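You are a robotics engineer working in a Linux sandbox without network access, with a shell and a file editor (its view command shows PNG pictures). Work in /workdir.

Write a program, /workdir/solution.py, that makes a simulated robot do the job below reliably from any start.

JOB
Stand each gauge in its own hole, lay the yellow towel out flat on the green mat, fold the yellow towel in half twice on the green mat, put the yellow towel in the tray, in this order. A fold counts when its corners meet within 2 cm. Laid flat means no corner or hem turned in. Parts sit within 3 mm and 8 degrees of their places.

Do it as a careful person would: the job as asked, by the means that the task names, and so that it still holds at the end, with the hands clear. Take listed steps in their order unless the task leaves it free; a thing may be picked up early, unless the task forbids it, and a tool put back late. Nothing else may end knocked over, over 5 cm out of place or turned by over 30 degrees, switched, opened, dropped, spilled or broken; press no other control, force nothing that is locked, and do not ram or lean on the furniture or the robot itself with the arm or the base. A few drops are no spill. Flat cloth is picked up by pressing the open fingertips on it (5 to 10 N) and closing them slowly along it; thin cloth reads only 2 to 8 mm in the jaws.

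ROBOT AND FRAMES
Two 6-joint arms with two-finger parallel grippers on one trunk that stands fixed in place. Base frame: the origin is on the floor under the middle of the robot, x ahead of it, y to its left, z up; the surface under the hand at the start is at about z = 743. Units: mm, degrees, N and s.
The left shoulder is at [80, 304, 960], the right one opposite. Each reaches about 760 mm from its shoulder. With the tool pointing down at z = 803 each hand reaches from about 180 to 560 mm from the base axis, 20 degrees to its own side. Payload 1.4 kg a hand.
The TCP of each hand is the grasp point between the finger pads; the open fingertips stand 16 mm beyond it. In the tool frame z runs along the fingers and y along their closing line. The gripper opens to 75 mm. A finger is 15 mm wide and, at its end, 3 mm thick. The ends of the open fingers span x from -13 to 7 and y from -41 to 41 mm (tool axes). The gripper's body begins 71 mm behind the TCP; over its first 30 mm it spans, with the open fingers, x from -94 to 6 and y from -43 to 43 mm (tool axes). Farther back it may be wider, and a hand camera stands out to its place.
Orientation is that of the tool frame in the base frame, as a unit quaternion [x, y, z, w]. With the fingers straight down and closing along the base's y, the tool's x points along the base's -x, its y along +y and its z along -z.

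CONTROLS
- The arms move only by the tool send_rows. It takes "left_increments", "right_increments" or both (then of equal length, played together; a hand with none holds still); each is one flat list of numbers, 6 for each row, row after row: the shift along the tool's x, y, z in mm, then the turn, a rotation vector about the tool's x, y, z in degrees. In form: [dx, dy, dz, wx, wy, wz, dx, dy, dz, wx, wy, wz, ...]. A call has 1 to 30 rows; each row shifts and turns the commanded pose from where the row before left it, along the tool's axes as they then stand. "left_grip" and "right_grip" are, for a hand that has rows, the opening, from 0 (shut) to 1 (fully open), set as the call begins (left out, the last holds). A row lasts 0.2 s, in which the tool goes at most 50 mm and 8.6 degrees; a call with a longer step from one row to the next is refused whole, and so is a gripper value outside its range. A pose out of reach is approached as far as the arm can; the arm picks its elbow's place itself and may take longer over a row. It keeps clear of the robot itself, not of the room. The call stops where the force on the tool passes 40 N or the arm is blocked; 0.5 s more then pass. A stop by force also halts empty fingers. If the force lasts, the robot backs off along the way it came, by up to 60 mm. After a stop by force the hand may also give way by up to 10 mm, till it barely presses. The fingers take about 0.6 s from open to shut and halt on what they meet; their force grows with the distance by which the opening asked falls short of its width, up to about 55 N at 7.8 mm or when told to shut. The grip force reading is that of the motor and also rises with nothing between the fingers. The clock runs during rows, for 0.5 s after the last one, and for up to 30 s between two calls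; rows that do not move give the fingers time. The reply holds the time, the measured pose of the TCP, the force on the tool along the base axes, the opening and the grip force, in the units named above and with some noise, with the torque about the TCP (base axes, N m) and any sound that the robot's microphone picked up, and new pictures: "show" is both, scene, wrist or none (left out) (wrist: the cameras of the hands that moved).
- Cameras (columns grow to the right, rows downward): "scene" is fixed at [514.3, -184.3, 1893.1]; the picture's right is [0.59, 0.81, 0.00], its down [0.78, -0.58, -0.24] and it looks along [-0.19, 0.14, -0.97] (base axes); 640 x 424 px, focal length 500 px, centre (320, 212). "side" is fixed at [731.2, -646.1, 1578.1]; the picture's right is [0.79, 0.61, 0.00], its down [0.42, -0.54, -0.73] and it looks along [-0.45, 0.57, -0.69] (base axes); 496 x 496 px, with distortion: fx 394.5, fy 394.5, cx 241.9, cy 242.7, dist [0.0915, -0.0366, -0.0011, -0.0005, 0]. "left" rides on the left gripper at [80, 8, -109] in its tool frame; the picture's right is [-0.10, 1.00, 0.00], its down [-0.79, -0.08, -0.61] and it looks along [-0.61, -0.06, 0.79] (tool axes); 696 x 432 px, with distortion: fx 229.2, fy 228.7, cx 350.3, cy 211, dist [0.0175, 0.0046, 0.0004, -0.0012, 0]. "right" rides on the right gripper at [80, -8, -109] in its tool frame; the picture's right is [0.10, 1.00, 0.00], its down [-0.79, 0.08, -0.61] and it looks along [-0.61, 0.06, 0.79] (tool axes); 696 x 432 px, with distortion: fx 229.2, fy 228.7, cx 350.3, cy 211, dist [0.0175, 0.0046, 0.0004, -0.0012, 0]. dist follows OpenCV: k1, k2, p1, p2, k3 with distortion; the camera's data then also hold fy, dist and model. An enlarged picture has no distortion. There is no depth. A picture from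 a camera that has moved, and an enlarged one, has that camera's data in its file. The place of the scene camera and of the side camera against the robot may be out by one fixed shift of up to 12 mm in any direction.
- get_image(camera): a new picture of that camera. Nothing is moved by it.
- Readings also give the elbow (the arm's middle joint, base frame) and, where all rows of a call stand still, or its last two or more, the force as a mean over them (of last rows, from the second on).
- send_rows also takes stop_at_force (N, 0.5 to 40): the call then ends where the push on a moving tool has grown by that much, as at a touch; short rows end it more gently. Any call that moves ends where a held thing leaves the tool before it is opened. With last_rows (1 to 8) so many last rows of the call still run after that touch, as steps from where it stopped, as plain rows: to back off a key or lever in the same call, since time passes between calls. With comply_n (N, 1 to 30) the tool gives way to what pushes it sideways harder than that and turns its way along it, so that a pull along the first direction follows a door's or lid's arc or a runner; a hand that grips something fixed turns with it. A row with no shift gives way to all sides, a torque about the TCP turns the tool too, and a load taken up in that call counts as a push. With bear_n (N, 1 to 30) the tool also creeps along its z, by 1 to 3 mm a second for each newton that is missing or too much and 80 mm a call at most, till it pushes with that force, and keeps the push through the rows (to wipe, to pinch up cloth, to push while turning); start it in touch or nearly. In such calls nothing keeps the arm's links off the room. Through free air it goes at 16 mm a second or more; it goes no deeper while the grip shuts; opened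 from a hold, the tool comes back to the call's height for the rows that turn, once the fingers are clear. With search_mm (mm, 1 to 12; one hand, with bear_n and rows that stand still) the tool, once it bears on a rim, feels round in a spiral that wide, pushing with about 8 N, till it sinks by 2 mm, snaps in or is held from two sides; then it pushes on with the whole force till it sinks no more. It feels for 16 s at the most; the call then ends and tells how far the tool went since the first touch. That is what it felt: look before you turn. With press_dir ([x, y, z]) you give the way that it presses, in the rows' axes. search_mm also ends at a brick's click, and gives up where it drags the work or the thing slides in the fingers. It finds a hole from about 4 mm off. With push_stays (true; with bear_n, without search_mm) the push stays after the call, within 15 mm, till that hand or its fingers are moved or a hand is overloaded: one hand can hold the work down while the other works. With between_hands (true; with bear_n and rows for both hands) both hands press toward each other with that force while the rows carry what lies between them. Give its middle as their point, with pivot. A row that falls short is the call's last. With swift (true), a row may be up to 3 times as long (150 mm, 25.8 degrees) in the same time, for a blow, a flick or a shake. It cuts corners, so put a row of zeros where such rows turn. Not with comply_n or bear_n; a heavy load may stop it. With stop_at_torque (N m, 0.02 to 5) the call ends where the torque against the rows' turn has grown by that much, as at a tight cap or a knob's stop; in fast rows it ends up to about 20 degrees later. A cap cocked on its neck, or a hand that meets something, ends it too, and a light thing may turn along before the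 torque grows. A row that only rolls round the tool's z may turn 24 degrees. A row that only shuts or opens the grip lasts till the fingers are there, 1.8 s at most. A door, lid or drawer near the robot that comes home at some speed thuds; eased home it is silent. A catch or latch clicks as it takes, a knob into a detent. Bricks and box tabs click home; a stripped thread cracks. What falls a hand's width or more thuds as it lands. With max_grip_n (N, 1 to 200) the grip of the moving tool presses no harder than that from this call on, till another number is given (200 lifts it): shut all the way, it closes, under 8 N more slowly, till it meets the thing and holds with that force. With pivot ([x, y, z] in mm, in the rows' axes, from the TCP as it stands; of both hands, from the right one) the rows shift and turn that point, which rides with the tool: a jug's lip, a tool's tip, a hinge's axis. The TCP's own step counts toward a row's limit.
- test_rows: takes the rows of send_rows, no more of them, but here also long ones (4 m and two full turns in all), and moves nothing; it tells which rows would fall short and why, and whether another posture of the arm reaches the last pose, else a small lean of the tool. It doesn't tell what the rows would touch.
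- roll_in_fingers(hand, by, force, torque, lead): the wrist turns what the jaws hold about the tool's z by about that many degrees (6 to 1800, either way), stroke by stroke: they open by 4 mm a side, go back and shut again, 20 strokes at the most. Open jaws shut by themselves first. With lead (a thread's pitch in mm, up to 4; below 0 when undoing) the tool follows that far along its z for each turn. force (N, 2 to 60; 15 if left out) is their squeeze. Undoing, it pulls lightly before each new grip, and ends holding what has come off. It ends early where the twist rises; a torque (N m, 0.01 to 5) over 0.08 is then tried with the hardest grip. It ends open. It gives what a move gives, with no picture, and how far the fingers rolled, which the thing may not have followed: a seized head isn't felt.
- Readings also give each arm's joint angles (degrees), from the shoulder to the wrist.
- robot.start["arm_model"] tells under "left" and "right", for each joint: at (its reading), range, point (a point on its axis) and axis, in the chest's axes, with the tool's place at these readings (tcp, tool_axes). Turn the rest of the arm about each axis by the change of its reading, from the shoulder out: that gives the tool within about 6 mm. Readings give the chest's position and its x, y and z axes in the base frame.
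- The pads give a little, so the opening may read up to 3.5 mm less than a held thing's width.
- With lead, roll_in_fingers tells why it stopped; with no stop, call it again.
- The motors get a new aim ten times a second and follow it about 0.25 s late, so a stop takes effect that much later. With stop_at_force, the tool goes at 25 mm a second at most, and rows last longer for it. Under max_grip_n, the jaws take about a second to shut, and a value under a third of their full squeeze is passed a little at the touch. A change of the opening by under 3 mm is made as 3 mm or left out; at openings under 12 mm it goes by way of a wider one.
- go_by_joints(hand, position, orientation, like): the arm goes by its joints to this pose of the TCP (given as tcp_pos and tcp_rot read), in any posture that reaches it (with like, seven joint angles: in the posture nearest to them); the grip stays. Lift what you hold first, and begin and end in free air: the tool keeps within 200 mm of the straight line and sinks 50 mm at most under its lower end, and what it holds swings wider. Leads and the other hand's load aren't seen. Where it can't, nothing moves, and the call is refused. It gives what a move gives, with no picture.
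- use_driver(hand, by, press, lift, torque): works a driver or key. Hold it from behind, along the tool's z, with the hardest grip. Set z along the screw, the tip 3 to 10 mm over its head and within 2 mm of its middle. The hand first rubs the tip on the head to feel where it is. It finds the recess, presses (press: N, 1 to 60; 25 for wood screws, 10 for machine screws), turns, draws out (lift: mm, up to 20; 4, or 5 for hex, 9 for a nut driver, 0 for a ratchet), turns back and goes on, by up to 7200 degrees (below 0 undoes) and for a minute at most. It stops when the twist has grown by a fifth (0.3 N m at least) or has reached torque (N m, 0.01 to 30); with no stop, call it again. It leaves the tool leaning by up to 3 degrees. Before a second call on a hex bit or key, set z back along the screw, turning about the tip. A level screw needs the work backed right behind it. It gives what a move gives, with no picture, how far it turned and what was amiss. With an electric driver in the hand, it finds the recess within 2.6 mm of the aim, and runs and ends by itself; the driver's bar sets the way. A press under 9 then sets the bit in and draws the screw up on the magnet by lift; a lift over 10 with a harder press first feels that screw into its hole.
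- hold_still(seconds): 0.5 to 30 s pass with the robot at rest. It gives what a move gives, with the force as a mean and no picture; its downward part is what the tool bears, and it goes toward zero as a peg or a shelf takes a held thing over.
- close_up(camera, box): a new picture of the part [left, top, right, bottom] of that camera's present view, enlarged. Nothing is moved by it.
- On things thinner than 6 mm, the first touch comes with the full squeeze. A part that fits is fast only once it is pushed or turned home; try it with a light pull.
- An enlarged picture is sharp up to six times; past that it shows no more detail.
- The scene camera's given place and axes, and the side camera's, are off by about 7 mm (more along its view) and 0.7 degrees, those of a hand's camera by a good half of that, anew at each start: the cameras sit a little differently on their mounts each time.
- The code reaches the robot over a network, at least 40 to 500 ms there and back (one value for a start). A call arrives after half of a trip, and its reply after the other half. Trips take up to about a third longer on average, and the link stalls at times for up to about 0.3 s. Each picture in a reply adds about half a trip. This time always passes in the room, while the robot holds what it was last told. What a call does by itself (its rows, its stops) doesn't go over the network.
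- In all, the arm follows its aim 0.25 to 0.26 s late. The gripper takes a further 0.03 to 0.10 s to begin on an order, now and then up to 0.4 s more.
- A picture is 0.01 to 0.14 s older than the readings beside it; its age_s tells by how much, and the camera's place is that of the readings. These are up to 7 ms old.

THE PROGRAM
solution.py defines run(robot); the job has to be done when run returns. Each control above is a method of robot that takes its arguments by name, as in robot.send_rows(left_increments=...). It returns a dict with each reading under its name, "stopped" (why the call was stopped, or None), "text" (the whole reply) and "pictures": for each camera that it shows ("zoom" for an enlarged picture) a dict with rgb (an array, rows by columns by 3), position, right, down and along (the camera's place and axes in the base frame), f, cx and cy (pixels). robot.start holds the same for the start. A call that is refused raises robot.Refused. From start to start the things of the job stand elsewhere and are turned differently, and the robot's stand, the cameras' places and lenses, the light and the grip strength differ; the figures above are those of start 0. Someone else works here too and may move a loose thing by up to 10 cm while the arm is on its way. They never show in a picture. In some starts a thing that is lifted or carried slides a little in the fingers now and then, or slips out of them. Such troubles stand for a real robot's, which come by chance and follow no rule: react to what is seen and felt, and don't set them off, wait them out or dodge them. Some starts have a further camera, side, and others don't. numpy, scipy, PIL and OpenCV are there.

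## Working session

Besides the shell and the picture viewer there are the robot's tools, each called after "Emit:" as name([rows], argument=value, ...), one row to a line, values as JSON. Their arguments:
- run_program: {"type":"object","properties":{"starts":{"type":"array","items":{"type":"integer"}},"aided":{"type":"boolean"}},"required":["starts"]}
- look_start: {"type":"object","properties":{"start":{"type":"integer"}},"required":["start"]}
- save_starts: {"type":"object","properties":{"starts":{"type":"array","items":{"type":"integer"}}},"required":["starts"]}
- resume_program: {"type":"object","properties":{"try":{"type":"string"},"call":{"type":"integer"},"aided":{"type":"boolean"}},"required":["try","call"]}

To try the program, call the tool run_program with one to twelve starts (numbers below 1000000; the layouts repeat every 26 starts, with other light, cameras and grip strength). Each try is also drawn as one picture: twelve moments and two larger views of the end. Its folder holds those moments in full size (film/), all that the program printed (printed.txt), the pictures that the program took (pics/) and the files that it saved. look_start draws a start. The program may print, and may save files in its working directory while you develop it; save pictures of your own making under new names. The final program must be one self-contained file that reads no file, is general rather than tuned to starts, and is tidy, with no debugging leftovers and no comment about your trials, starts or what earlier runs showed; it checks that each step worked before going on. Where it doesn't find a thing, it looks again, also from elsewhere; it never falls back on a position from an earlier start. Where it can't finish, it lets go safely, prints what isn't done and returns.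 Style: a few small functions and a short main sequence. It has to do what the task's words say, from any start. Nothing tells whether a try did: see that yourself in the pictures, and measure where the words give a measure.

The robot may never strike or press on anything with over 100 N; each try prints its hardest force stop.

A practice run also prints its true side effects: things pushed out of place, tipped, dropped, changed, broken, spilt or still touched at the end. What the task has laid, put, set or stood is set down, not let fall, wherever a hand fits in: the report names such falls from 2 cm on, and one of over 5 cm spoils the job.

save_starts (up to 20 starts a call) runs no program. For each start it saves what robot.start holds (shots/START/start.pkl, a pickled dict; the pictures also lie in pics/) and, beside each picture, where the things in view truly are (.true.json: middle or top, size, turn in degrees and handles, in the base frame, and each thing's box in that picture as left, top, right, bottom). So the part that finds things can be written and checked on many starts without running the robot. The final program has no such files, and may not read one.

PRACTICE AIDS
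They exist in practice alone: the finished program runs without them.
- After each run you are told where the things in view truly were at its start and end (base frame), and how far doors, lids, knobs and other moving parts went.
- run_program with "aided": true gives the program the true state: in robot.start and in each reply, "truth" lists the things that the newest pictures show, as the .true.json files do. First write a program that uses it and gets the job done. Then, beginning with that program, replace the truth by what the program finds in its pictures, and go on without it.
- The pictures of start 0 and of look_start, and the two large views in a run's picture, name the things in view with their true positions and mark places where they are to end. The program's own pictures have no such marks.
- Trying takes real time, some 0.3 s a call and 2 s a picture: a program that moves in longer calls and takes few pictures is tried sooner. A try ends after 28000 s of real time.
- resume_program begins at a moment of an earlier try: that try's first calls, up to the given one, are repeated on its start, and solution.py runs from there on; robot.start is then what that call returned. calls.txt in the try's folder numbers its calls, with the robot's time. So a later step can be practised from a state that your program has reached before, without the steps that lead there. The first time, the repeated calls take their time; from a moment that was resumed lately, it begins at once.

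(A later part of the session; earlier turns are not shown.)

```bash
cd /workdir; for f in w4 w5 z6 z5 y0 y4 dev c_plan z3; do echo "#### $f"; cat src/$f.py; done; cat show.py lib.py res.sh
```

```text
#### w4

LONG, SHORT = 396.0, 276.0


class Sheet:
    """The rectangle of a given size that best fits the towel's outline, and how the outline's corners differ from it."""

    def __init__(self, towel, size):
        def outside(x):
            points = np.abs(apply(inv(flat(*x)), np.c_[towel.rim[::3], towel.rim[::3, 0] * 0])[:, :2]) - half
            return points.max(1)

        half = np.divide(size, 2)
        middle, sides, angle = cv2.minAreaRect(towel.rim.astype(np.float32))
        angle = (angle + 90 * ((sides[0] > sides[1]) != (size[0] > size[1])) + 90) % 180 - 90
        x = robust_fit(lambda x: outside(x) * np.where(outside(x) > 0, 2, 1), np.r_[middle, angle], (10, 4))
        self.place, self.off = flat(*x), outside(x)
        signs = np.array([(-1, -1), (1, -1), (1, 1), (-1, 1)])
        self.corners = x[:2] + signs * half @ self.place[:2, :2].T
        self.outward = unit(signs @ self.place[:2, :2].T)
        ends = (towel.rim @ self.outward.T).argmax(0)
        self.tips = towel.rim[ends]
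        self.blunt = np.array([self.bluntness(np.roll(towel.rim, -end, axis=0)) for end in ends])
        self.short = self.corners - self.tips

    @staticmethod
    def bluntness(rim):
        return dist(crossing(fit_line(rim[22:70]), fit_line(rim[-22:-70:-1])), rim).min()


def reach_poses(rig, arm, stops, yaws, roll=0.0):
    """For each yaw, the tilt at which the fingertips reach the stops best: its worth, and the poses."""
    def option(yaw, tilt):
        poses = [tip_pose(p, yaw, tilt, roll) for p in stops]
        return min(arm.margin(*poses) - 2, min(clearance(T, rig.things) for T in poses) - 8, 6) - tilt / 10, poses

    return [max((option(yaw, tilt) for tilt in range(0, 60, 5)), key=first) for yaw in yaws]


def first(option):
    return option[0]


def slide(rig, a, b, force=4.0):
    """Presses a fingertip on the cloth at a and slides it to b."""
    options = [(worth - dist(a, arm.base[:2]) / 50, arm, poses) for arm in rig.arms for worth, poses in
               reach_poses(rig, arm, [np.r_[p, MAT_Z] for p in (a, b)], arm.bearing(a) + np.array([0, 45, -45, 90, -90]))]
    worth, arm, (A, B) = max(options, key=first)
    press(rig, {arm: A}, 10, force)
    B, lag = shifted(B, np.r_[tip(arm)[:2] - a, -2]), np.r_[min(dist(a, b), 12) * unit(b - a), 0]
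    for k in range(3):
        rig.move({arm: [shifted(B, lag)]}, 60, pressing=True)
        left = (apply(B, TIP) - tip(arm)) * (1, 1, 0)
        if left[:2] @ unit(b - a) < 3: break
        lag = lag + left
    OUT(' slide', arm.name, b - a, k, left, tip(arm)[2], lag)
    arm.load = 0.0
    rig.move({arm: [above(arm, arm.pose, arm.at[2] + 50)]}, 100, rest=0)


def smooth(rig, rounds=8):
    for _ in range(rounds):
        towel = see_towel(rig); sheet = Sheet(towel, (LONG, SHORT))
        OUT(' sheet', heading(sheet.place[:, 0]), sheet.short.astype(int).tolist(), sheet.blunt, sheet.off.min(), sheet.off.max())
        faults = np.maximum(dist(sheet.short, 0) / 9, sheet.blunt / 5)
        k = faults.argmax()
        if faults[k] < 1: return sheet
        out, end = sheet.outward[k], sheet.tips[k]
        if sheet.blunt[k] > 5:
            slide(rig, end - 45 * out, end - (60 + 2 * sheet.blunt[k]) * out)
        else:
            slide(rig, end - 22 * out, sheet.corners[k] - 20 * out)
#### w5


def side_look(rig, p, hang):
    KEEP('hang', rig.look('side' if 'side' in rig.fixed else 'scene', np.array([np.r_[p + d, z] for d in ((-150, -150), (150, 150)) for z in (743, 743 + hang)])))


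def MEET(pairs):
    C = TC(); return [(int(dist(C[i], C[j])), (C[i] - C[j]).astype(int).tolist()) for i, j in pairs]


def close_softly(rig, poses, opening):
    for w in np.linspace(opening, 16, 4)[1:]: rig.grip(dict.fromkeys(poses, w), 1)
    for arm in poses: arm.load = 0.0
    rig.move({arm: [shifted(T, 1 * UP)] for arm, T in poses.items()}, 30, pressing=True, rest=1)
    rig.grip(dict.fromkeys(poses, 0), 5, max_grip_n=GRIP)


def carry_over(rig, hems, way, length, opening=44, gap=6, low=12, sweep=50, views=True):
    """hems: points on the edge; way: where the edge goes; length: how far."""
    taken = opening - gap
    options = {}
    for arm, p in hems.items():
        stops = [np.r_[p + (opening / 2 - gap + s) * way, MAT_Z + z] for s, z in ((0, 0), (0, 40), (length / 2, length * 0.35), (length, 10))]
        options[arm] = [(worth - abs(turn) / 10, poses) for w in (1, -1) for turn in (0, 15, -15, 30, -30) for worth, poses in reach_poses(rig, arm, stops, [heading(way) + 90 * w + turn], 3 * w)]
    best = max(product(*options.values()), key=lambda both: sum(map(first, both)) + (min(apart({a: o[1][0] for a, o in zip(hems, both)}) - 20, 0) if len(both) > 1 else 0))
    poses = {arm: o[1][0] for arm, o in zip(hems, best)}
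    OUT(' worth', [(o[0], heading(-o[1][0][:, 0]), np.degrees(np.arccos(-o[1][0][2, 2]))) for o in best])
    press(rig, poses, opening, 7.0)
    exits = {arm: tip(arm)[:2] + opening / 2 * way for arm in poses}
    rig.grip(dict.fromkeys(poses, 0), 6, max_grip_n=GRIP)
    for arm in poses: arm.load = 0.0
    OUT(' pinched', [(a.width, tip(a) - apply(T, TIP)) for a, T in poses.items()], TC().astype(int).tolist())
    start = opening / 2; radius = length / 2 - taken
    def go(points, speed, **k): rig.move({arm: [shifted(T, np.r_[s * way, z]) for s, z in points] for arm, T in poses.items()}, speed, **k)
    arc = [(start + radius * (1 - np.cos(t)) + 4 * t / np.pi, max(0.8 * radius * np.sin(t), low)) for t in np.radians(np.linspace(20, 180, 12))]
    go([(0, 15)] + arc, 100)
    OUT(' laid', [tip(a) for a in poses], TC().astype(int).tolist())
    for a in poses: tipview(rig, a, r=70)
    rig.grip(dict.fromkeys(poses, 24), 2)
    go([(arc[-1][0] + sweep, low), (arc[-1][0] + sweep + 10, 70)], 60, rest=0)
#### z6

GRIP = 20
def main(robot):
    rig = RIG(robot); rig.things = [BEAM]; L, R = rig.arms
    towel = see_towel(rig); sheet = Sheet(towel, (LONG, SHORT)); Q = sheet.corners[np.argsort(heading((sheet.corners - towel.middle).T))]
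    d = unit(Q[2] - Q[1])
    carry_over(rig, {L: Q[2] - 45 * d, R: Q[1] + 45 * d}, normal(d), SHORT)
    towel = see_towel(rig); OUT(MEET([(0, 1), (3, 2)]))
    sheet = Sheet(towel, (LONG, SHORT / 2)); Q = sheet.corners[np.argsort(heading((sheet.corners - towel.middle).T))]
    carry_over(rig, {R: (Q[2] + Q[3]) / 2}, unit(Q[1] - Q[2]), LONG)
    towel = see_towel(rig); OUT(MEET([(0, 1), (3, 2), (0, 3), (1, 2), (0, 2), (1, 3)]))
#### z5


LAYS = 3
def main(robot):
    global GRIP, OPENING, INSET
    GRIP, OPENING, INSET = ((45, 44, 16), (12, 44, 16))[START() % 2]
    rig = RIG(robot); rig.things = [BEAM]
    lay_out(rig)
#### y0


NAMES = dict(zip('sixteen twenty twenty-four twenty-eight thirty-two thirty-six forty'.split(), range(16, 41, 4)))
def tg(size): return ([t for n, t in NOW['truth'].items() if 'gauge' in n and NAMES[n.split()[0]] == size] + [None])[0]
def truth_block():
    b = NOW['truth']['oak block']
    return flat(*b['centre'][:2], b['yaw'], 770)
def OUT(*a):
    print('[%s]' % NOW.get('t'), *[round(float(x), 2) if isinstance(x, (float, np.floating)) else x for x in a], file=open('out.txt', 'a'))
def tfoot(s):
    t = tg(s); return np.r_[t['centre'][:2], t['centre'][2] - 31]
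def TRUE_BLOCK(B):
    if 'oak block' not in NOW['truth']: return ''
    T = truth_block(); return 'err %s %.1f' % (B[:3, 3] - T[:3, 3], wrap(heading(B[:, 0]) - heading(T[:, 0])))
def TRUE_GAUGE(size, G):
    if not tg(size): return ''
    return 'err %s tilt %s' % (apply(G, 31 * UP) - tg(size)['centre'], tg(size)['tilt'])
def TRUE_BOTH(size, B, G, arm):
    ax = rot(z=90 - heading(arm.pose[:, 1])); s = 'foot %s lean %s' % (ax @ (G[:3, 3] - apply(B, np.r_[HOLES[size], 0])), np.degrees(ax @ G[:3, 2])[:2])
    if not tg(size): return s
    tr = np.array(tg(size)['centre']) - apply(truth_block(), np.r_[HOLES[size], 0]) - G[:3, 2] * 31
    return s + ' true %s tilt %s' % (ax @ tr, tg(size)['tilt'])
def TRUE_DEPTH(size):
    return 801 - tg(size)['centre'][2] if tg(size) else ''
BACK = 3; ROUNDS = 7
#### y4


def TC():
    t = NOW['truth'].get('yellow towel'); return None if t is None else np.array(t['own_corners'])
def TRUE_TOWEL(towel):
    C = TC()
    if C is None: return OUT('TOWEL', towel.open)
    OUT('TOWEL', towel.open, NOW['truth']['yellow towel']['lies_open'], C.astype(int).tolist(), [int(dist(C[i], C[(i + 1) % 4])) for i in range(4)])
def TRUE_CORNER(T):
    C = TC()
    if C is None: return ''
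    d = dist(C[:, :2], apply(T, TIP)[:2]); return 'c%d:%.0f' % (d.argmin(), d.min())
def TRUE_HANG(rig):
    KEEP('hang', rig.look('scene'))
    if TC() is not None: OUT(' hang', TC().astype(int).tolist())
def tipview(rig, arm, tag='tip', r=45):
    KEEP(tag, '%.1f' % arm.width, rig.look(arm.name, apply(arm.pose, np.array([[0, -r, 16], [0, r, 16], [0, 0, -25]]))))
#### dev


import pickle, time
np.set_printoptions(precision=1, suppress=True, linewidth=200)
LOG = []
NOW = {}
def DEBUG(*a):
    print('[%s]' % NOW.get('t'), *[round(float(x), 2) if isinstance(x, (float, np.floating)) else x for x in a], flush=True)
class Spy:
    def __init__(s, robot):
        s.r = robot; s.start = robot.start; s.Refused = robot.Refused; s.n = 0; s.t0 = time.time()
        NOW['truth'] = {t['name']: t for t in robot.start.get('truth') or []}
    def __getattr__(s, name):
        def f(**k):
            r = getattr(s.r, name)(**k); s.n += 1
            if 'time' in r: NOW['reply'] = r
            NOW['t'] = '%d %.0fs' % (s.n, NOW.get('reply', {}).get('time', 0))
            NOW['truth'].update({t['name']: t for t in r.get('truth') or []})
            if r.get('stopped'): DEBUG('STOPPED', r['stopped'])
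            for key in r:
                if 'sound' in key or 'heard' in key: DEBUG('NOTE', key, r[key])
            return r
        return f
def KEEP(tag, *things):
    LOG.append((tag, NOW.get('t'), things, dict(NOW.get('truth', {}))))
def DUMP():
    def plain(o):
        if isinstance(o, View):
            d = dict(o.__dict__); d['rgb'] = cv2.imencode('.jpg', o.rgb, [cv2.IMWRITE_JPEG_QUALITY, 97, cv2.IMWRITE_JPEG_SAMPLING_FACTOR, cv2.IMWRITE_JPEG_SAMPLING_FACTOR_444])[1]; d['_view'] = 1; return d
        if isinstance(o, (tuple, list)): return [plain(x) for x in o]
        return o
    pickle.dump(plain(LOG), open('log.pkl', 'wb')); pickle.dump(MOVES, open('moves.pkl', 'wb'))
def LOAD(run):
    def back(o):
        if isinstance(o, dict) and '_view' in o:
            v = View.__new__(View); v.__dict__.update(o); v.rgb = cv2.imdecode(o['rgb'], 1); return v
        if isinstance(o, list): return [back(x) for x in o]
        return o
    return back(pickle.load(open(run + '/log.pkl', 'rb')))
def run(robot):
    spy = Spy(robot)
    try: main(spy)
    except Exception as e:
        import traceback; print('CRASH', repr(e)[:150], [(f.name, f.lineno) for f in traceback.extract_tb(e.__traceback__)][-3:])
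    finally:
        DUMP(); print('real', round(time.time() - spy.t0), 'cpu', round(time.process_time()))
def START():
    import os, re
    return int(re.search(r'start(\d+)', os.getcwd()).group(1))
def RIG(robot):
    """a calibrated rig, from the saved state when resuming"""
    import os
    f = '/workdir/state/%d.pkl' % START()
    if robot.start['time'] > 0.5 and os.path.exists(f):
        rig = pickle.load(open(f, 'rb'))
        R = Rig.__new__(Rig); R.robot = robot
        def view(d): v = View.__new__(View); v.__dict__.update(d); return v
        def arm(d): a = Arm.__new__(Arm); a.__dict__.update(d); a.read(robot.start); a.command = None; a.load = 0.0; a.sag = a.sag * 0; return a
        R.__dict__.update(rig['rest']); R.plain = {k: view(d) for k, d in rig['plain'].items()}
        R.left, R.right = R.arms = [arm(d) for d in rig['arms']]
        return R
    if robot.start['time'] > 0.5:
        now = robot.start; robot.start = pickle.load(open('/workdir/shots/%d/start.pkl' % START(), 'rb'))
        R = Rig(robot); [a.read(now) for a in R.arms]
    else: R = Rig(robot)
    calibrate(R); SAVE(R)
    return R
def SAVE(R):
    rest = {k: v for k, v in R.__dict__.items() if k not in ('robot', 'left', 'right', 'arms', 'plain')}
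    pickle.dump(dict(rest=rest, plain={k: v.__dict__ for k, v in R.plain.items()}, arms=[a.__dict__ for a in R.arms]), open('/workdir/state/%d.pkl' % START(), 'wb'))
MOVES = []
def DEBUG_MOVE(arm, path, rest, pressing):
    if rest and not pressing: MOVES.append((arm.name, np.array(path), arm.q, arm.usual.copy(), (arm.forward(arm.q) - arm.forward(path[-1]))[:3, 3], arm.command, arm.run.copy()))
#### c_plan


# ---------------------------------------------------------------- the block and the gauges

HOLES = {40: (-48, 25), 36: (2, 25), 32: (50, 25), 28: (-58, -24), 24: (-17, -24), 20: (22, -24), 16: (59, -24)}
BLOCK_HALF, BLOCK_TOP, HOLE_DEPTH = np.array([80.0, 53.0]), 770.0, 18.0
GAUGE_HEIGHT, STEEL_HEIGHT, HANDLE_RADIUS, GRIP_HEIGHT = 62.0, 23.0, 7.5, 52.0
#### z3


def main(robot):
    rig = RIG(robot)
    try: stand_gauges(rig); DEBUG('DONE')
    except Failed as e: DEBUG('FAILED', e)
from lib import *
use('a_core.py','dev.py')
from mont import mont
out,cols,w,tags,sl=sys.argv[1],int(sys.argv[2]),int(sys.argv[3]),sys.argv[4].split(','),sys.argv[5]
ims=[];lab=[]
for run in sys.argv[6:]:
    L=[(tag,t,th) for tag,t,th,T in LOAD('runs/'+run) if tag in tags]
    for tag,t,th in eval('L['+sl+']'):
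        ims.append([v for v in th if isinstance(v,View)][0].rgb[:,:,::-1]);lab.append('%s %s %s %s'%(run[9:],tag,t,th[0] if isinstance(th[0],(int,str)) else ''))
cv2.imwrite(out,mont(ims,cols,w,lab))
import sys, glob, pickle, json
def use(*files):
    g = sys.modules['__main__'].__dict__
    for f in files: exec(compile(open('/workdir/src/' + f).read(), f, 'exec'), g)
#!/bin/bash
for r in runs/$1_*; do echo -n "${r#*_}: "; grep -E "worth|RESULT|TROUBLE|aside|slid|DRAWN" $r/out.txt | awk '/worth/{t=$7" "$8} /RESULT/{printf "%s(%s):%.0f/%.0f l%s  ", $4,t,$6,$8,$10} /TROUBLE/{printf "TROUBLE@%s ", $1} /aside/{printf "aside "} /slid/{printf "slid? "} /DRAWN/{printf "drawn "}'; echo; done
```

```bash
cd /workdir; cat src/b_calib.py; sed -n 1,60p src/d_see.py; grep -n "^def \|^class \|    def " src/d_see.py src/e_gauges.py
```

```text
# ---------------------------------------------------------------- calibration

FINGERTIPS = np.array([[5.0, 39.8, 15.3], [5.0, -39.8, 15.3]])
USUAL_ERRORS = np.array([0.5, 0.5, 0.5, 2.5, 2, 2, 15, 15, 15, 3, 3, 4, 0.25, 0.25, 0.25])
STATIONS = ((400, 210, 960, -35, 15), (520, 160, 910, -35, 35), (440, 240, 930, -95, 5), (340, 170, 950, -75, 0),
            (300, 230, 980, 10, 0))


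def mat_border(view):
    """Rays to the points where the mat's green meets the bare table."""
    c = Colours(view.rgb)
    parts = blobs(c.green, 400)
    if not parts:
        return np.zeros((0, 3))
    green = np.any(parts, axis=0)
    smooth = cv2.GaussianBlur(green.astype(np.float32), (0, 0), 2.5)
    points = np.argwhere(green & ~ndimage.binary_erosion(green))[::3, ::-1].astype(float)
    normals = -unit(np.stack([sample(g, points) for g in np.gradient(smooth)[::-1]], -1))
    points, _ = find_edges(c.greenness, points, normals, 2)
    beyond = points + 5 * normals
    bare = (sample(c.light, beyond) > 0.9 * sample(c.light, points - 5 * normals)) & (sample(c.warmth, beyond) < 0.04)
    return view.rays(points[bare & view.shows(beyond, 3)])


def border_errors(rays, camera, mat):
    """By what angle, in thousandths, each ray passes the edge of the mat nearest to it."""
    T = inv(flat(*mat)) @ camera
    eye, rays = T[:3, 3], rays @ T[:3, :3].T
    hits = eye + rays * ((MAT_Z - eye[2]) / np.minimum(rays[:, 2], -1e-3))[:, None]
    out = np.eye(3)[np.abs(hits[:, :2]).argmax(1)] * np.sign(hits)
    edge = out * MAT_HALF + np.where(out @ eye > MAT_HALF, TABLE_Z, MAT_Z)[:, None] * UP
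    return 1000 * (unit(np.cross(edge - eye, np.cross(UP, out))) * rays).sum(1)


def robust_fit(errors, x, scales):
    for scale in scales:
        x = least_squares(errors, x, loss="cauchy", f_scale=scale, max_nfev=15).x
    return x


def rough_mat(view):
    parts = blobs(Colours(view.rgb).green, 300)
    if not parts:
        raise Failed("the green mat is not in view")
    points = np.vstack([view.on_level(outline(part), MAT_Z)[:, :2] for part in parts])
    points = points[dist(points, np.median(points, axis=0)) < 3 * MAT_HALF]
    (x, y), _, angle = cv2.minAreaRect(points.astype(np.float32))
    return np.array([x, y, (angle + 45) % 90 - 45])


def cameras_over_mat(views, mat):
    """From the mat's edges, for each view of one camera: its pose in the mat's frame, and the weights of its parts."""
    def errors_of(view):
        rays = mat_border(view)
        return lambda x: np.r_[border_errors(rays, view.read @ twist(x), mat), x[:3] / 30, x[3:] / 6]

    fits = [errors_of(view) for view in views]
    usual = np.median([robust_fit(errors, np.zeros(6), (100, 30)) for errors in fits], axis=0)
    for view, errors in zip(views, fits):
        fit = least_squares(errors, robust_fit(errors, usual, (25, 8)), loss="cauchy", f_scale=1.5)
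        spread = 2 * np.linalg.inv(fit.jac.T @ fit.jac) + np.diag([1, 1, 1, 0.04, 0.04, 0.04])
        sound = len(fit.fun) > 60 and np.mean(np.abs(fit.fun) < 3) > 0.8 and dist(fit.x[:3], usual[:3]) < 25
        yield inv(flat(*mat)) @ view.read @ twist(fit.x), np.linalg.cholesky(np.linalg.inv(spread)).T * sound


def fingertip_pixels(views, mount):
    """The ends of the open fingers: they alone stay dark in all the pictures of a hand's camera."""
    light = np.max([Colours(view.rgb, 0.5).light for view in views], axis=0)
    tips = []
    for u, v in views[0].pixels(FINGERTIPS, mount).astype(int):
        patch = cv2.resize(light[v - 24:v + 30, u - 22:u + 22], None, fx=4, fy=4, interpolation=cv2.INTER_CUBIC)
        dark = patch < (np.percentile(patch, 5) + np.percentile(patch[:100], 12)) / 2
        points = np.argwhere(blobs(dark, 1)[0])[:, ::-1]
        top = points[:, 1].min()
        tips.append((np.array([points[points[:, 1] < top + 8, 0].mean(), top]) - 1.5) / 4 + [u - 22, v - 24])
    return np.array(tips)


def fit_arms(arms, views, mat):
    """The errors of both arms and the place of the mat that best explain what the hand cameras saw."""
    seen = {arm: [(view.q, *found) for view, found in zip(views[arm], cameras_over_mat(views[arm], mat))]
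            for arm in arms}
    tips = {arm: fingertip_pixels(views[arm], arm.mount) for arm in arms}

    def arm_errors(arm, x, mat):
        each = []
        for q, pose, weights in seen[arm]:
            off = inv(flat(*mat) @ pose) @ arm.true_camera(q, x)
            each.append(weights @ np.r_[off[:3, 3], rotvec(off[:3, :3])])
        fingers = views[arm][0].pixels(FINGERTIPS, arm.mount @ twist(x[9:])) - tips[arm]
        ahead = tool(np.r_[arm.base[:2] + [330, 0], 850])
        drift = arm.true_pose(arm.solve(ahead), x)[:3, 3] - ahead[:3, 3]
        return np.r_[np.concatenate(each), fingers.ravel() / 0.4, drift / 5, x / USUAL_ERRORS]

    def errors(x):
        return np.concatenate([arm_errors(arm, x[15 * k:15 * k + 15], x[30:]) for k, arm in enumerate(arms)])

    x = robust_fit(errors, np.r_[np.zeros(30), mat], (50, 10, 2))
    DEBUG('calib', x[30:], np.sqrt(np.mean(errors(x) ** 2)), *[sum(w.any() for _, _, w in seen[a]) for a in arms])
    if min(sum(weights.any() for _, _, weights in seen[arm]) for arm in arms) < 3:
        raise Failed("the hand cameras can't make out the edges of the mat")
    return x[:30].reshape(2, 15), x[30:]


def calibrate(rig):
    """Finds the mat, and from views of its edges how the arms and cameras truly stand."""
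    mat = rough_mat(rig.plain["scene"])
    views = {arm: [] for arm in rig.arms}
    for x, y, z, yaw, tilt in STATIONS:
        rig.swing({arm: tool((x, mat[1] + arm.side * y, z), arm.side * yaw, tilt) for arm in rig.arms},
                  rest=4, grips=dict.fromkeys(rig.arms, 75))
        for arm in rig.arms:
            views[arm].append(rig.look(arm.name))
    (rig.left.errors, rig.right.errors), rig.mat = fit_arms(rig.arms, views, mat)
    rig.swing({arm: parked(arm) for arm in rig.arms})
    for camera in rig.fixed:
        view = rig.look(camera)
        rays = mat_border(view)

        def errors(x):
            return np.r_[border_errors(rays, view.read @ twist(x), rig.mat), x[:3] / 8, x[3:] / 0.6]

        x = robust_fit(errors, np.zeros(6), (40, 10, 2))
        rig.fixed[camera] = view.read @ twist(x)
        if np.median(np.abs(errors(x))) > 0.5: DEBUG(camera, x, np.median(np.abs(errors(x))), len(rays))


def parked(arm):
    """A pose that leaves the table free to be seen."""
    return tool((170, arm.side * 540, 1000), arm.side * 65, 5)


def circle(radius, z, centre=(0, 0)):
    return np.c_[centre + radius * toward(np.arange(0, 360, 12)).T, np.full(30, z)]


def column(p, radius, low, high):
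    return np.vstack([circle(radius, z, p[:2]) for z in (low, high)])


def rectangle(half, z):
    return np.c_[np.multiply(half, [(-1, -1), (-1, 1), (1, 1), (1, -1)]), np.full(4, z)]


def edge_points(loop, step):
    """Points along a closed loop, each with the loop's direction there."""
    edges = [(a, b, 1 + int(dist(a, b) / step)) for a, b in zip(loop, np.roll(loop, -1, axis=0))]
    return np.array([np.r_[a + (b - a) * (k + 0.5) / n, unit(b - a)] for a, b, n in edges for k in range(n)])


BLOCK = np.vstack([rectangle(BLOCK_HALF, 0), rectangle(BLOCK_HALF, TABLE_Z - BLOCK_TOP)])
HANDLE = np.vstack([circle(7.37, 28.1), circle(7.37, 61), circle(6.4, 61.9)])
NECK = column((0, 0), 4.9, STEEL_HEIGHT, 30)


def silhouette(view, T, points):
    """The corners of a convex body's outline in this view, in order."""
    return points[cv2.convexHull(view.pixels(apply(T, points)).astype(np.float32), returnPoints=False).ravel()]


def covered(view, bodies):
    """The mask of where these convex bodies appear."""
    mask = np.zeros(view.rgb.shape[:2], np.uint8)
    for points in bodies:
        if (apply(inv(view.pose), points)[:, 2] > 5).all():
            cv2.fillConvexPoly(mask, np.int32(view.pixels(silhouette(view, frame(), points))), 1)
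    return mask > 0


def finger_bodies(arm):
    corners = [(x, arm.width / 2 + y, z) for y in (-1, 5) for x, z in ((-14, 18), (9, 18))]
    corners += [(x, arm.width / 2 + y, -71) for y in (-1, 32) for x in (-60, 10)]
    return [apply(arm.pose, np.multiply(corners, (1, side, 1))) for side in (1, -1)]


def handle_body(G):
    return apply(G, column((0, 0), HANDLE_RADIUS + 2.5, STEEL_HEIGHT - 3, GAUGE_HEIGHT + 3))


def steel_body(G, size):
    return apply(G, column((0, 0), size / 2 + 2.5, 0 if G[2, 3] > BLOCK_TOP - 9 else 15, STEEL_HEIGHT + 2))


def block_edges(view, T):
    """The outline of the block, and the rims of its holes or of the gauges that stand in them."""
    edges = [edge_points(silhouette(view, T, BLOCK), 4)]
    for size, at in HOLES.items():
        handle = view.pixels(apply(T, column(at, 4, 16, 34)))
        filled = np.mean(sample(view.rgb[..., 0], handle) > 2.0 * sample(view.rgb[..., 1], handle)) > 0.7
        edges.append(edge_points(circle(size / 2, 5, at) if filled else circle(size / 2 + 0.55, 0, at), 3))
src/d_see.py:3:def circle(radius, z, centre=(0, 0)):
src/d_see.py:7:def column(p, radius, low, high):
src/d_see.py:11:def rectangle(half, z):
src/d_see.py:15:def edge_points(loop, step):
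src/d_see.py:26:def silhouette(view, T, points):
src/d_see.py:31:def covered(view, bodies):
src/d_see.py:40:def finger_bodies(arm):
src/d_see.py:46:def handle_body(G):
src/d_see.py:50:def steel_body(G, size):
src/d_see.py:54:def block_edges(view, T):
src/d_see.py:64:def handle_edges(view, T):
src/d_see.py:75:def fit_edges(view, field, T, edges_of, freedom, reaches, within, pivot=np.zeros(3)):
src/d_see.py:79:    def pose(x):
src/d_see.py:82:    def gaps(x):
src/d_see.py:85:    def errors(x):
src/d_see.py:101:def oak_field(view, around, hiding=()):
src/d_see.py:111:def fit_block(view, T, hiding=()):
src/d_see.py:116:def search_block(view, around, reach, yaws, hiding=()):
src/d_see.py:134:def red_field(view, hiding=()):
src/d_see.py:139:def fit_gauge(view, guesses, freedom, hiding=(), blur=0.03):
src/d_see.py:141:    def redness(T, points):
src/d_see.py:159:def label(size):
src/d_see.py:168:def read_number(view, G):
src/e_gauges.py:5:class Bench:
src/e_gauges.py:8:    def __init__(self):
src/e_gauges.py:11:    def hole(self, size, depth=0.0):
src/e_gauges.py:14:    def seated(self, size):
src/e_gauges.py:17:    def others(self, size):
src/e_gauges.py:20:    def things(self, but=None):
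src/e_gauges.py:29:    def handles(self, but=None):
src/e_gauges.py:33:def upright(G):
src/e_gauges.py:37:def spread(G, reach, step):
src/e_gauges.py:41:def at_height(view, G, z):
src/e_gauges.py:47:def ground(rig, p):
src/e_gauges.py:51:def over_bench(rig, view, mask, z=TABLE_Z + 45):
src/e_gauges.py:59:def find_block(rig, view):
src/e_gauges.py:68:def on_its_support(rig, view, G, size, bench):
src/e_gauges.py:80:def find_gauges(rig, view, bench):
src/e_gauges.py:101:def gauge_along(middle, axis):
src/e_gauges.py:107:def middle_from(views, poses, weights):
src/e_gauges.py:115:def find_fallen(rig, bench, p):
src/e_gauges.py:141:def survey(rig):
src/e_gauges.py:174:def above(arm, T, z):
src/e_gauges.py:181:def off_table(T):
src/e_gauges.py:186:def room(arm, T, things):
src/e_gauges.py:194:def best_of(arm, poses, things, also=lambda T: T):
src/e_gauges.py:200:def grips_on(G, tilt):
src/e_gauges.py:206:def leaning(T, way):
src/e_gauges.py:212:def plan_seating(arm, bench, size):
src/e_gauges.py:229:def free_places(rig, bench, size):
src/e_gauges.py:241:def plan_aside(rig, bench, size, held, places):
src/e_gauges.py:254:def plan_righting(rig, bench, size):
src/e_gauges.py:270:def take_gauge(rig, bench, size, T):
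src/e_gauges.py:301:def let_go(rig):
src/e_gauges.py:309:def see_held(arm, view, hiding):
src/e_gauges.py:324:def set_aside(rig, bench, size):
src/e_gauges.py:337:def see_gauge_and_hole(rig, bench, size, search=False):
src/e_gauges.py:356:def seat_gauge(rig, bench, size, yaw, way):
src/e_gauges.py:362:    def hand(offset, lean):
src/e_gauges.py:389:def move_gauge(rig, bench, size, plan):
src/e_gauges.py:406:def draw_block_nearer(rig, bench):
src/e_gauges.py:427:def stand_gauges(rig):
```

```bash
cd /workdir; cat src/e_gauges.py
```

```text
# ---------------------------------------------------------------- finding the block and the gauges

class Bench:
    """What is known of the block and the gauges: the pose of the block's top, and of each gauge's foot."""

    def __init__(self):
        self.block, self.gauges = None, {}

    def hole(self, size, depth=0.0):
        return apply(self.block, np.r_[HOLES[size], -depth])

    def seated(self, size):
        return dist(self.gauges[size][:3, 3], self.hole(size, HOLE_DEPTH)) < 5

    def others(self, size):
        return [(other, G) for other, G in self.gauges.items() if other != size]

    def things(self, but=None):
        """What is in the hand's way."""
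        things = [(flat(0, 0, 0), (2000, 2000), 0, TABLE_Z - 5), (self.block, BLOCK_HALF, 0, BLOCK_TOP), BEAM[:2] + (10, 892)]
        for size, G in self.others(but):
            for z, radius in ((0, size / 2), (STEEL_HEIGHT, size / 2), (GAUGE_HEIGHT, HANDLE_RADIUS)):
                p = apply(G, z * UP)
                things.append((flat(p[0], p[1], 0), (0, 0), radius, p[2] + radius * np.hypot(*G[2, :2])))
        return things

    def handles(self, but=None):
        return [handle_body(G) for _, G in self.others(but)]


def upright(G):
    return G[2, 2] > 0.99


def spread(G, reach, step):
    return [shifted(G, (x, y, 0)) for x in range(-reach, reach + 1, step) for y in range(-reach, reach + 1, step)]


def at_height(view, G, z):
    """The gauge moved along the line of sight till its foot is at this height."""
    sight = apply(G, GRIP_HEIGHT * UP) - view.eye
    return shifted(G, sight * (z - G[2, 3]) / sight[2])


def ground(rig, p):
    return MAT_Z if np.abs(p[:2] - rig.mat[:2]).max() < MAT_HALF else TABLE_Z


def over_bench(rig, view, mask, z=TABLE_Z + 45):
    """The parts of a mask that lie over the table to the left of the mat's middle, each with its place."""
    for part in blobs(mask, 20):
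        p = view.on_level(np.argwhere(part).mean(0)[::-1], z)[0]
        if abs(p[0] - rig.mat[0]) < MAT_HALF + 80 and 50 < p[1] - rig.mat[1] < 750:
            yield part, p


def find_block(rig, view):
    for _, p in list(over_bench(rig, view, ndimage.binary_opening(Colours(view.rgb).oak)))[:3]:
        zoom = rig.look("left", column(p, 125, BLOCK_TOP, BLOCK_TOP))
        block, share = search_block(zoom, p, 70, range(0, 360, 4), finger_bodies(rig.left))
        KEEP('block', zoom, block); OUT('block', share, block[:3, 3], heading(block[:, 0]), TRUE_BLOCK(block))
        if share > 0.55:
            return block


def on_its_support(rig, view, G, size, bench):
    """Where on the line of sight the gauge can stand: in a hole, on the block or beside it."""
    sight = unit(apply(G, GRIP_HEIGHT * UP) - view.eye)
    for hole in sorted(HOLES, key=lambda hole: hole != size):
        foot = bench.hole(hole, HOLE_DEPTH)
        if np.linalg.norm(np.cross(foot + GRIP_HEIGHT * UP - view.eye, sight)) < (4.5 if hole == size else 2.5):
            return frame(foot)
    beside = at_height(view, G, TABLE_Z)[:3, 3]
    on_block = (np.abs(apply(inv(bench.block), beside)[:2]) < BLOCK_HALF).all()
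    return frame(at_height(view, G, BLOCK_TOP if on_block else ground(rig, beside))[:3, 3])


def find_gauges(rig, view, bench):
    """Looks closely at each red thing that is not known yet, and reads its number. Gives the places of the rest."""
    red, rest = Colours(view.rgb).red & ~covered(view, bench.handles()), []
    while any(over_bench(rig, view, red)):
        part, p = next(over_bench(rig, view, red))
        zoom = rig.look("left", column(p, 30, TABLE_Z + 10, TABLE_Z + 85))
        G, share = fit_gauge(zoom, spread(flat(p[0], p[1], 0, TABLE_Z), 24, 3), (5, 5, 6, 0.3, 0.3),
                             bench.handles() + finger_bodies(rig.left), 0.4)
        scores = read_number(zoom, G)
        size, handle = list(HOLES)[scores.argmax()], covered(view, [handle_body(G)])
        KEEP('gauge', size, zoom, G)
        OUT('gauge', size, share, scores.max(), G[:3, 3], TRUE_GAUGE(size, on_its_support(rig, zoom, G, size, bench)))
        if share > 0.4 and scores.max() > 0.76 and size not in bench.gauges and (handle & part).any():
            bench.gauges[size] = on_its_support(rig, zoom, G, size, bench)
            red &= ~ndimage.binary_dilation(handle)
        else:
            rest.append(view.on_level(np.argwhere(part).mean(0)[::-1], TABLE_Z + 15)[0])
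            red &= ~part
    return rest


def gauge_along(middle, axis):
    """The pose of a gauge, from the middle of its handle and the way its top points."""
    side = unit(np.cross(axis, UP))
    return frame(middle - 44 * axis, np.c_[np.cross(side, axis), side, axis])


def middle_from(views, poses, weights):
    """The middle of a handle from several views, each of which is least sure along its line of sight."""
    middles = [apply(G, 44 * UP) for G in poses]
    sights = [unit(middle - view.eye) for view, middle in zip(views, middles)]
    sure = [weight * (np.eye(3) - 0.93 * np.outer(sight, sight)) for weight, sight in zip(weights, sights)]
    return np.linalg.solve(sum(sure), sum(A @ middle for A, middle in zip(sure, middles)))


def find_fallen(rig, bench, p):
    """The pose of a gauge that lies or leans near p, from two close views; None if there is no such gauge."""
    arm, views, fits = rig.left, [], []
    for side in (1, -1):
        over = p[:2] + np.array([0, side * 45]) @ rot(z=-arm.bearing(p))[:2, :2]
        over = arm.base[:2] + unit(over - arm.base[:2]) * np.clip(dist(over, arm.base[:2]) - 10, 230, 520)
        rig.swing({arm: arm.upright(np.r_[over, 900], arm.bearing(p))}, grips={arm: 75})
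        view = rig.look("left", column(p, 65, TABLE_Z, BLOCK_TOP + 20))
        parts = blobs(Colours(view.rgb).red & ~covered(view, bench.handles()), 200)
        if not parts:
            return None
        middle = view.on_level(np.argwhere(parts[0]).mean(0)[::-1], p[2])[0]
        guesses = [[gauge_along(middle, np.r_[toward(a + b), 0]) for b in range(0, 60, 10)] for a in range(0, 360, 60)]
        views.append(view)
        fits.append(max((fit_gauge(view, some, (4, 4, 4, 10, 10), bench.handles()) for some in guesses), key=lambda fit: fit[1]))
    for _ in range(2):
        poses = [G for G, _ in fits]
        G = gauge_along(middle_from(views, poses, (1, 1)), unit(sum(G[:3, 2] for G in poses)))
        fits = [fit_gauge(view, [G], (2, 2, 2, 2, 2), bench.handles()) for view in views]
    for view in views: KEEP('fallen', view, G)
    OUT('fallen', np.array([f[1] for f in fits]), apply(G, 31 * UP), G[:3, 2], [(t['centre'], t['tilt'], t['yaw']) for n, t in NOW['truth'].items() if t.get('tilt', 0) > 5])
    if min(share for _, share in fits) < 0.45 or upright(G):
        return None
    return gauge_along(apply(G, 44 * UP), unit(G[:3, 2] * [1, 1, 0.3])) if abs(G[2, 2]) < 0.35 else G


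def survey(rig):
    """Looks over the bench from one place after another till the block and all the gauges are found."""
    bench, arm, odd = Bench(), rig.left, []
    near, middle = rig.mat[0] - MAT_HALF, rig.mat[1] + 430
    for k, (x, y, z, yaw, tilt) in enumerate(((80, 0, 1010, 0, 0), (190, 0, 1000, 0, 20), (130, -130, 980, 35, 15),
                                              (130, 100, 980, -30, 15), (250, -20, 960, 0, 35), (50, -60, 960, 20, 0))):
        rig.swing({arm: arm.upright((near + x, middle + y, z), yaw, tilt)}, grips={arm: 75})
        view = rig.look("left")
        KEEP('survey', view)
        if bench.block is None:
            bench.block = find_block(rig, view)
        if bench.block is not None:
            odd = find_gauges(rig, view, bench) + odd
        while k >= 2 and odd and len(bench.gauges) < len(HOLES):
            p = odd.pop()
            odd = [other for other in odd if dist(other, p) > 25]
            G = find_fallen(rig, bench, p)
            if G is not None:
                missing = [size for size in HOLES if size not in bench.gauges]
                bench.gauges[min(missing, key=lambda size: abs(TABLE_Z + size / 2 - G[2, 3]))] = G
        if len(bench.gauges) == len(HOLES):
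            break
    if bench.block is None:
        raise Failed("the block was not found")
    return bench


# ---------------------------------------------------------------- planning the hand's poses

SIGHT = np.array([(80 * t, 8 * t, -109 * t, 8) for t in np.arange(0.2, 0.9, 0.1)])
TIP_CORNERS = np.array([(x, y, 16) for x in (-13, 7) for y in (-18, 18)])


def above(arm, T, z):
    """The pose over T at this height, drawn back as far as the arm's reach demands."""
    back = -np.r_[toward(arm.bearing(T[:3, 3])), 0]
    poses = [shifted(T, (z - T[2, 3]) * UP + by * back) for by in range(0, 30, 4)]
    return max(poses, key=lambda T: min(arm.margin(T), 8))


def off_table(T):
    """The pose drawn back along the fingers till their tips are clear of the table."""
    return T @ frame(max(MAT_Z - 1 - apply(T, TIP_CORNERS)[:, 2].min(), 0) / T[2, 2] * UP)


def room(arm, T, things):
    """How easily the hand gets to this pose and up from it: 10 at best, and below 0 it doesn't."""
    spare = min(arm.margin(T, shifted(T, 35 * UP)) - 1, 10)
    if spare < 0:
        return spare - 15
    return min(spare, 2 * clearance(T, things) - 8, max(clearance(T, things[1:], SIGHT), 0) + 5)


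def best_of(arm, poses, things, also=lambda T: T):
    """The easiest of these poses for the hand, with its worth."""
    worths = [min(room(arm, T, things), room(arm, also(T), things)) - np.abs(arm.joints(T)[4:]).sum() / 80 for T in poses]
    return max(worths), poses[int(np.argmax(worths))]


def grips_on(G, tilt):
    """The ways to hold a gauge by its handle at this angle to it."""
    poses = [G @ tool(GRIP_HEIGHT * UP, yaw, tilt) for yaw in range(0, 360, 10)]
    return [off_table(T) for T in poses if T[2, 2] < -0.3 and dist(off_table(T)[:3, 3], T[:3, 3]) < 13.5]


def leaning(T, way):
    """Where the hand is while the gauge that it would seat from T leans on the hole's rim."""
    foot = T[:3, 3] - GRIP_HEIGHT * UP
    return frame(foot + HOLE_DEPTH * UP, rot(*(9 * way * T[:3, 1]))) @ frame(-foot) @ T


def plan_seating(arm, bench, size):
    """Poses of one tilt for taking a standing gauge and for seating it, and which way it is to lean at the rim.

    Gives None if the gauge had better be moved to a free place first."""
    things, options = bench.things(but=size), []
    for tilt in (0, 10, 20, 30, 35, 40, 45, 50, 55, 58):
        taking, take = best_of(arm, grips_on(bench.gauges[size], tilt), things)
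        for way in (1, -1):
            seats = grips_on(frame(bench.hole(size, HOLE_DEPTH)), tilt)
            seating, seat = best_of(arm, seats, things, lambda T: leaning(T, way))
            less = abs(tilt - 30) / 12 + BACK * (way < 0)
            options.append((min(taking, seating) - less, seating - less, take, seat, way))
    best = max(options, key=lambda option: option[0])
    OUT('worth', best[0], max(option[1] for option in options), 'tilt', np.degrees(np.arccos(-best[2][2, 2])), best[4])
    return best[2:] if best[0] > min(max(option[1] for option in options) - 4, 0) else None


def free_places(rig, bench, size):
    """For a near, a middling and a far reach, the place on the table that is clearest of everything."""
    for reach in (340, 420, 500):
        places = [np.r_[rig.left.base[:2] + reach * toward(a), 0] for a in range(-50, 41, 4)]
        places = [p for p in places if 150 < p[1] - rig.mat[1] < 520 and abs(p[1] - rig.mat[1] - MAT_HALF) > 30
                  and p[0] > rig.mat[0] - MAT_HALF + 50]
        gaps = [clearance(frame(p + 750 * UP), bench.things(but=size)[1:], np.zeros((1, 4))) for p in places]
        if places and (max(gaps) > 45 or reach == 420):
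            p = places[int(np.argmax(gaps))]
            yield p + ground(rig, p) * UP


def plan_aside(rig, bench, size, held, places):
    """Where to set a held gauge down: upright if the grip allows, else lying with its top toward the robot."""
    arm, things = rig.left, bench.things(but=size)
    worth, T = best_of(arm, [flat(*p[:2], yaw, p[2]) @ inv(held) for p in places for yaw in range(0, 360, 15)], things)
    if worth > 0:
        return worth, T
    tops = [(p, arm.bearing(p) + 180 + turn) for p in places[:2] for turn in (-55, -30, 0, 30, 55)]
    lying = [flat(*p[:2], yaw, p[2] + size / 2) @ twist([0, 0, 0, 0, 90, 0]) for p, yaw in tops]
    poses = [G @ flat(0, 0, roll) @ inv(held) for G in lying for roll in range(0, 360, 10)]
    other, U = best_of(arm, [U for U in poses if U[2, 2] < -0.5] + [T], things)
    return (worth, T) if other < worth + 3 else (min(other, 0) - 1, U)


def plan_righting(rig, bench, size):
    """The pose for taking a gauge so that it can be set down in the best way."""
    G, places, options = bench.gauges[size], list(free_places(rig, bench, size)), []
    for tilt in (0, 20, 35, 45, 52, 60, 75, 90, 110, -35, -45, -52, -60, -75, -90, -110):
        if grips_on(G, tilt):
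            worth, T = best_of(rig.left, grips_on(G, tilt), bench.things(but=size))
            options.append((min(worth, plan_aside(rig, bench, size, inv(T) @ G, places)[0]) if worth > -3 else worth, T))
    OUT('righting', np.array([o[0] for o in options]))
    worth, T = max(options, key=lambda option: option[0])
    if worth < -12:
        raise Failed(f"gauge {size} is out of reach")
    return T


# ---------------------------------------------------------------- moving the gauges

def take_gauge(rig, bench, size, T):
    """Takes the gauge by its handle and lifts it."""
    arm, G, others = rig.left, bench.gauges[size], bench.handles(but=size)
    grip, sway, arm.command = inv(G) @ T, (0.3, 0.3) if upright(G) else (2, 2), None
    rig.swing({arm: above(arm, T, max(T[2, 3] + 75, 865))}, grips={arm: 42 if upright(G) else 32})
    over = rig.look("left", column(apply(G, 40 * UP), 40, G[2, 3], apply(G, GAUGE_HEIGHT * UP)[2]))
    seen, share = fit_gauge(over, spread(G, 15, 3), (6, 6, 4, *sway), others)
    G = shifted(G, apply(seen, 44 * UP) - apply(G, 44 * UP))
    KEEP('over', size, over, seen); OUT('over', share, TRUE_GAUGE(size, G))
    if share < 0.45:
        raise Failed(f"gauge {size} is no longer where it was seen")
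    for speed in (100, 40, 40, 40):
        rig.move({arm: [off_table(G @ grip)]}, speed)
        view = rig.look("left", apply(G, column((0, 0), 20, 15, 72)))
        guesses = [near for z in (-3, 0, 3) for near in spread(shifted(G, z * UP), 6, 3)]
        found, share = fit_gauge(view, guesses, (5, 5, 5, *sway), others + finger_bodies(arm))
        if share > 0.5:
            G = shifted(G, middle_from((over, view), (seen, found), (0.05, 1)) - apply(G, 44 * UP))
        KEEP('around', size, view, found); OUT(' around', share, TRUE_GAUGE(size, G), 'mono', TRUE_GAUGE(size, found)[4:-7], 'off', off_table(G @ grip)[:3, 3] - arm.at)
        if dist(off_table(G @ grip)[:3, 3], arm.at) < 3:
            break
    held = inv(arm.pose) @ G
    held[1, 3] -= apply(held, GRIP_HEIGHT * UP)[1]
    rig.grip({arm: 0}, 1, max_grip_n=200)
    OUT(' width', arm.width)
    if not 11 < arm.width < 17:
        raise Failed(f"the fingers missed gauge {size}")
    arm.held, arm.load = held, 0.1 + size ** 2 / 720
    rig.move({arm: [above(arm, arm.pose, 885)]}, 150, rest=0)


def let_go(rig):
    """Opens the fingers and draws the hand up."""
    arm = rig.left
    rig.grip({arm: 32}, 1)
    arm.held, arm.load = None, 0.0
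    rig.move({arm: [above(arm, arm.pose, max(arm.at[2] + 30, 875))]}, 150, rest=0)


def see_held(arm, view, hiding):
    """Corrects the pose of the gauge in the hand, which may have slid or turned about the pads."""
    G, hiding = arm.pose @ arm.held, hiding + finger_bodies(arm)
    found, share = fit_gauge(view, [G], (0.7, 0.7, 1.5, 0.2, 0.2), hiding)
    if share < 0.6:
        slides = [arm.pose @ twist([x, 0, z, 0, turn, 0]) @ arm.held for x in (-6, 0, 6) for z in (-6, 0, 6)
                  for turn in range(-15, 16, 5)]
        again, better = fit_gauge(view, slides, (2, 2, 2, 3, 3), hiding)
        OUT('  slid?', share, better, (inv(arm.pose) @ again - arm.held)[:3, 3], rotvec(again[:3, :3] @ G[:3, :3].T))
        found, share = (again, better) if better > share + 0.15 else (found, share)
    if share > 0.55:
        arm.held = inv(arm.pose) @ found
    return share


def set_aside(rig, bench, size):
    arm = rig.left
    rig.move({arm: [above(arm, arm.pose, max(arm.at[2], 900))]}, 100)
    see_held(arm, rig.look("left", apply(arm.pose @ arm.held, column((0, 0), 25, 10, 72))), [])
    _, T = plan_aside(rig, bench, size, arm.held, list(free_places(rig, bench, size)))
    rig.swing({arm: above(arm, T, 900)})
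    rig.move({arm: [shifted(T, 12 * UP)]}, 100)
    arm.load = -1.0
    rig.move({arm: [shifted(T, -5 * UP)]}, 15, pressing=True)
    OUT('aside', arm.at - T[:3, 3], (T @ arm.held)[:3, 2], tg(size) and (tg(size)['centre'], tg(size)['tilt']))
    let_go(rig)


def see_gauge_and_hole(rig, bench, size, search=False):
    """Places the block and the gauge in the hand from one picture. Tells whether the block was made out."""
    arm = rig.left
    view = rig.look("left", np.vstack([column(bench.hole(size), 55, BLOCK_TOP, BLOCK_TOP),
                                       apply(arm.pose @ arm.held, circle(12, 70))]))
    was = arm.held; gshare = see_held(arm, view, [])
    hiding = finger_bodies(arm) + [steel_body(G, other) for other, G in bench.others(size) + [(size, arm.pose @ arm.held)]
                                   if abs(G[2, 3] - BLOCK_TOP + HOLE_DEPTH) > 6 or other == size]
    block, share = (search_block(view, bench.block[:2, 3], 14, [heading(bench.block[:, 0])], hiding) if search
                    else fit_block(view, bench.block, hiding))
    KEEP('both', size, view, block, arm.pose @ arm.held); OUT('  both', share, gshare, TRUE_BOTH(size, block, arm.pose @ arm.held, rig.left), 'moved', (inv(was) @ arm.held)[:3, 3])
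    if share > 0.5:
        for other, G in bench.others(size):
            if bench.seated(other):
                bench.gauges[other] = block @ inv(bench.block) @ G
        bench.block = block
    return share > 0.5


def seat_gauge(rig, bench, size, yaw, way):
    """Sets the gauge's leading edge into its hole, feels it forward and stands it up. Tells whether it went in."""
    arm, ahead, weight = rig.left, way * np.r_[toward(yaw), 0], rig.left.load
    lean = 0.6 * np.degrees(np.arccos(size / (size + 1)))
    start, end = (-6 * ahead, 4 * ahead) if way > 0 else (-2 * ahead, 11 * ahead)

    def hand(offset, lean):
        axis = unit(bench.block[:3, 2] + np.tan(np.radians(lean)) * ahead)
        side = unit(np.cross(axis, ahead))
        G = frame(bench.hole(size) + offset, np.c_[np.cross(side, axis), side, axis])
        return G @ flat(0, 0, 90 * way - heading(arm.held[1])) @ inv(arm.held)

    rig.move({arm: [hand(20 * UP - 12 * way * ahead, lean)]}, 100)
    see_gauge_and_hole(rig, bench, size)
    for k in range(4):
        T, foot = hand(start, lean), arm.held[:3, 3]
        hover = shifted(T, 4 * UP - 6 * unit(apply(T, foot) - apply(T, arm.mount[:3, 3])))
        off = apply(hover, foot) - apply(arm.pose, foot)
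        if k and abs(off @ np.cross(UP, ahead)) < 1.5 and np.linalg.norm(off) < 4.5:
            break
        rig.move({arm: [hover]}, 40)
        see_gauge_and_hole(rig, bench, size)
    rig.move({arm: [hand(start, lean), hand(start - 5 * UP, lean)]}, 15, pressing=True, rest=0)
    rig.move({arm: [hand(end - 10 * UP, lean)]}, 5, wiggle=1.0, pressing=True, rest=0)
    arm.load = -1.5
    rig.move({arm: [hand(end / 3 - 14 * UP, lean / 3), hand(-22 * UP, 0)]}, 15, wiggle=1.0, pressing=True)
    arm.load = weight
    seen = see_gauge_and_hole(rig, bench, size)
    depth = (bench.hole(size) - apply(arm.pose, arm.held[:3, 3]))[2]
    OUT('RESULT', size, 'depth', depth, 'true', TRUE_DEPTH(size), 'looks', k)
    return depth > (11 if seen else 15)


def move_gauge(rig, bench, size, plan):
    """Brings one gauge into its hole."""
    arm = rig.left
    OUT('GAUGE', size)
    take, seat, way = plan
    take_gauge(rig, bench, size, take)
    for _ in range(3):
        rig.swing({arm: above(arm, seat, 876)})
        if not see_gauge_and_hole(rig, bench, size, search=True):
            raise Failed("the block is no longer where it was seen")
        if seat_gauge(rig, bench, size, heading(seat[:, 1]) - 90, way):
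            bench.gauges[size] = frame(bench.hole(size, HOLE_DEPTH))
            return let_go(rig)
        rig.move({arm: [above(arm, arm.pose, arm.at[2] + 25)]}, 50, rest=0)
    raise Failed(f"gauge {size} would not go into its hole")


def draw_block_nearer(rig, bench):
    """While the farthest hole is beyond easy reach, hooks the shut fingers into the middle hole and pulls a little."""
    arm, first = rig.left, bench.block[:3, 3]
    for _ in range(3):
        far = max((bench.hole(size, HOLE_DEPTH) for size in HOLES), key=lambda p: dist(p[:2], arm.base[:2]))
        left = 40 - dist(first, bench.block[:3, 3])
        if left < 6 or arm.margin(leaning(tool(far + GRIP_HEIGHT * UP, arm.bearing(far), 58), 1)) > 6:
            break
        back = -np.r_[toward(arm.bearing(far)), 0]
        T = arm.upright(bench.hole(36, -2) + 8 * back, arm.bearing(far), 35)
        rig.swing({arm: above(arm, T, 860)}, grips={arm: 0})
        rig.move({arm: [shifted(T, 20 * UP)]}, 100)
        arm.load = -4.0
        rig.move({arm: [T, shifted(T, (left + 4) * back)]}, 30, pressing=True)
        arm.load = 0.0
        rig.move({arm: [shifted(T, left * back + z * UP) for z in (25, 90)]}, 60, rest=0)
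        bench = survey(rig)
        OUT('DRAWN', first - bench.block[:3, 3])
    return bench


def stand_gauges(rig):
    """Stands each gauge in its hole, the farthest hole first, and looks the bench over again after any trouble."""
    arm, bench = rig.left, draw_block_nearer(rig, survey(rig))
    for _ in range(ROUNDS):
        loose = [size for size in bench.gauges if not bench.seated(size)]
        askew = [size for size in loose if not upright(bench.gauges[size]) or bench.gauges[size][2, 3] > TABLE_Z + 6]
        OUT('SURVEY', sorted(bench.gauges), 'loose', loose, 'askew', askew)
        if not loose and len(bench.gauges) == len(HOLES):
            return
        try:
            for size in askew[:1] or sorted(loose, key=lambda size: -dist(bench.hole(size)[:2], arm.base[:2])):
                plan = None if askew else plan_seating(arm, bench, size)
                if plan is None:
                    take_gauge(rig, bench, size, plan_righting(rig, bench, size))
                    set_aside(rig, bench, size)
                    break
                move_gauge(rig, bench, size, plan)
        except Failed as trouble:
            DEBUG('TROUBLE', str(trouble)[:70]); OUT('TROUBLE', str(trouble)[:70], arm.width, tg(size) and (tg(size)['centre'], tg(size)['tilt']))
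            KEEP('trouble', size, rig.look('left'))
            if arm.held is not None and arm.width > 9:
                set_aside(rig, bench, size)
            else:
                let_go(rig)
        bench = survey(rig)
    raise Failed("not all the gauges stand in their holes")
```

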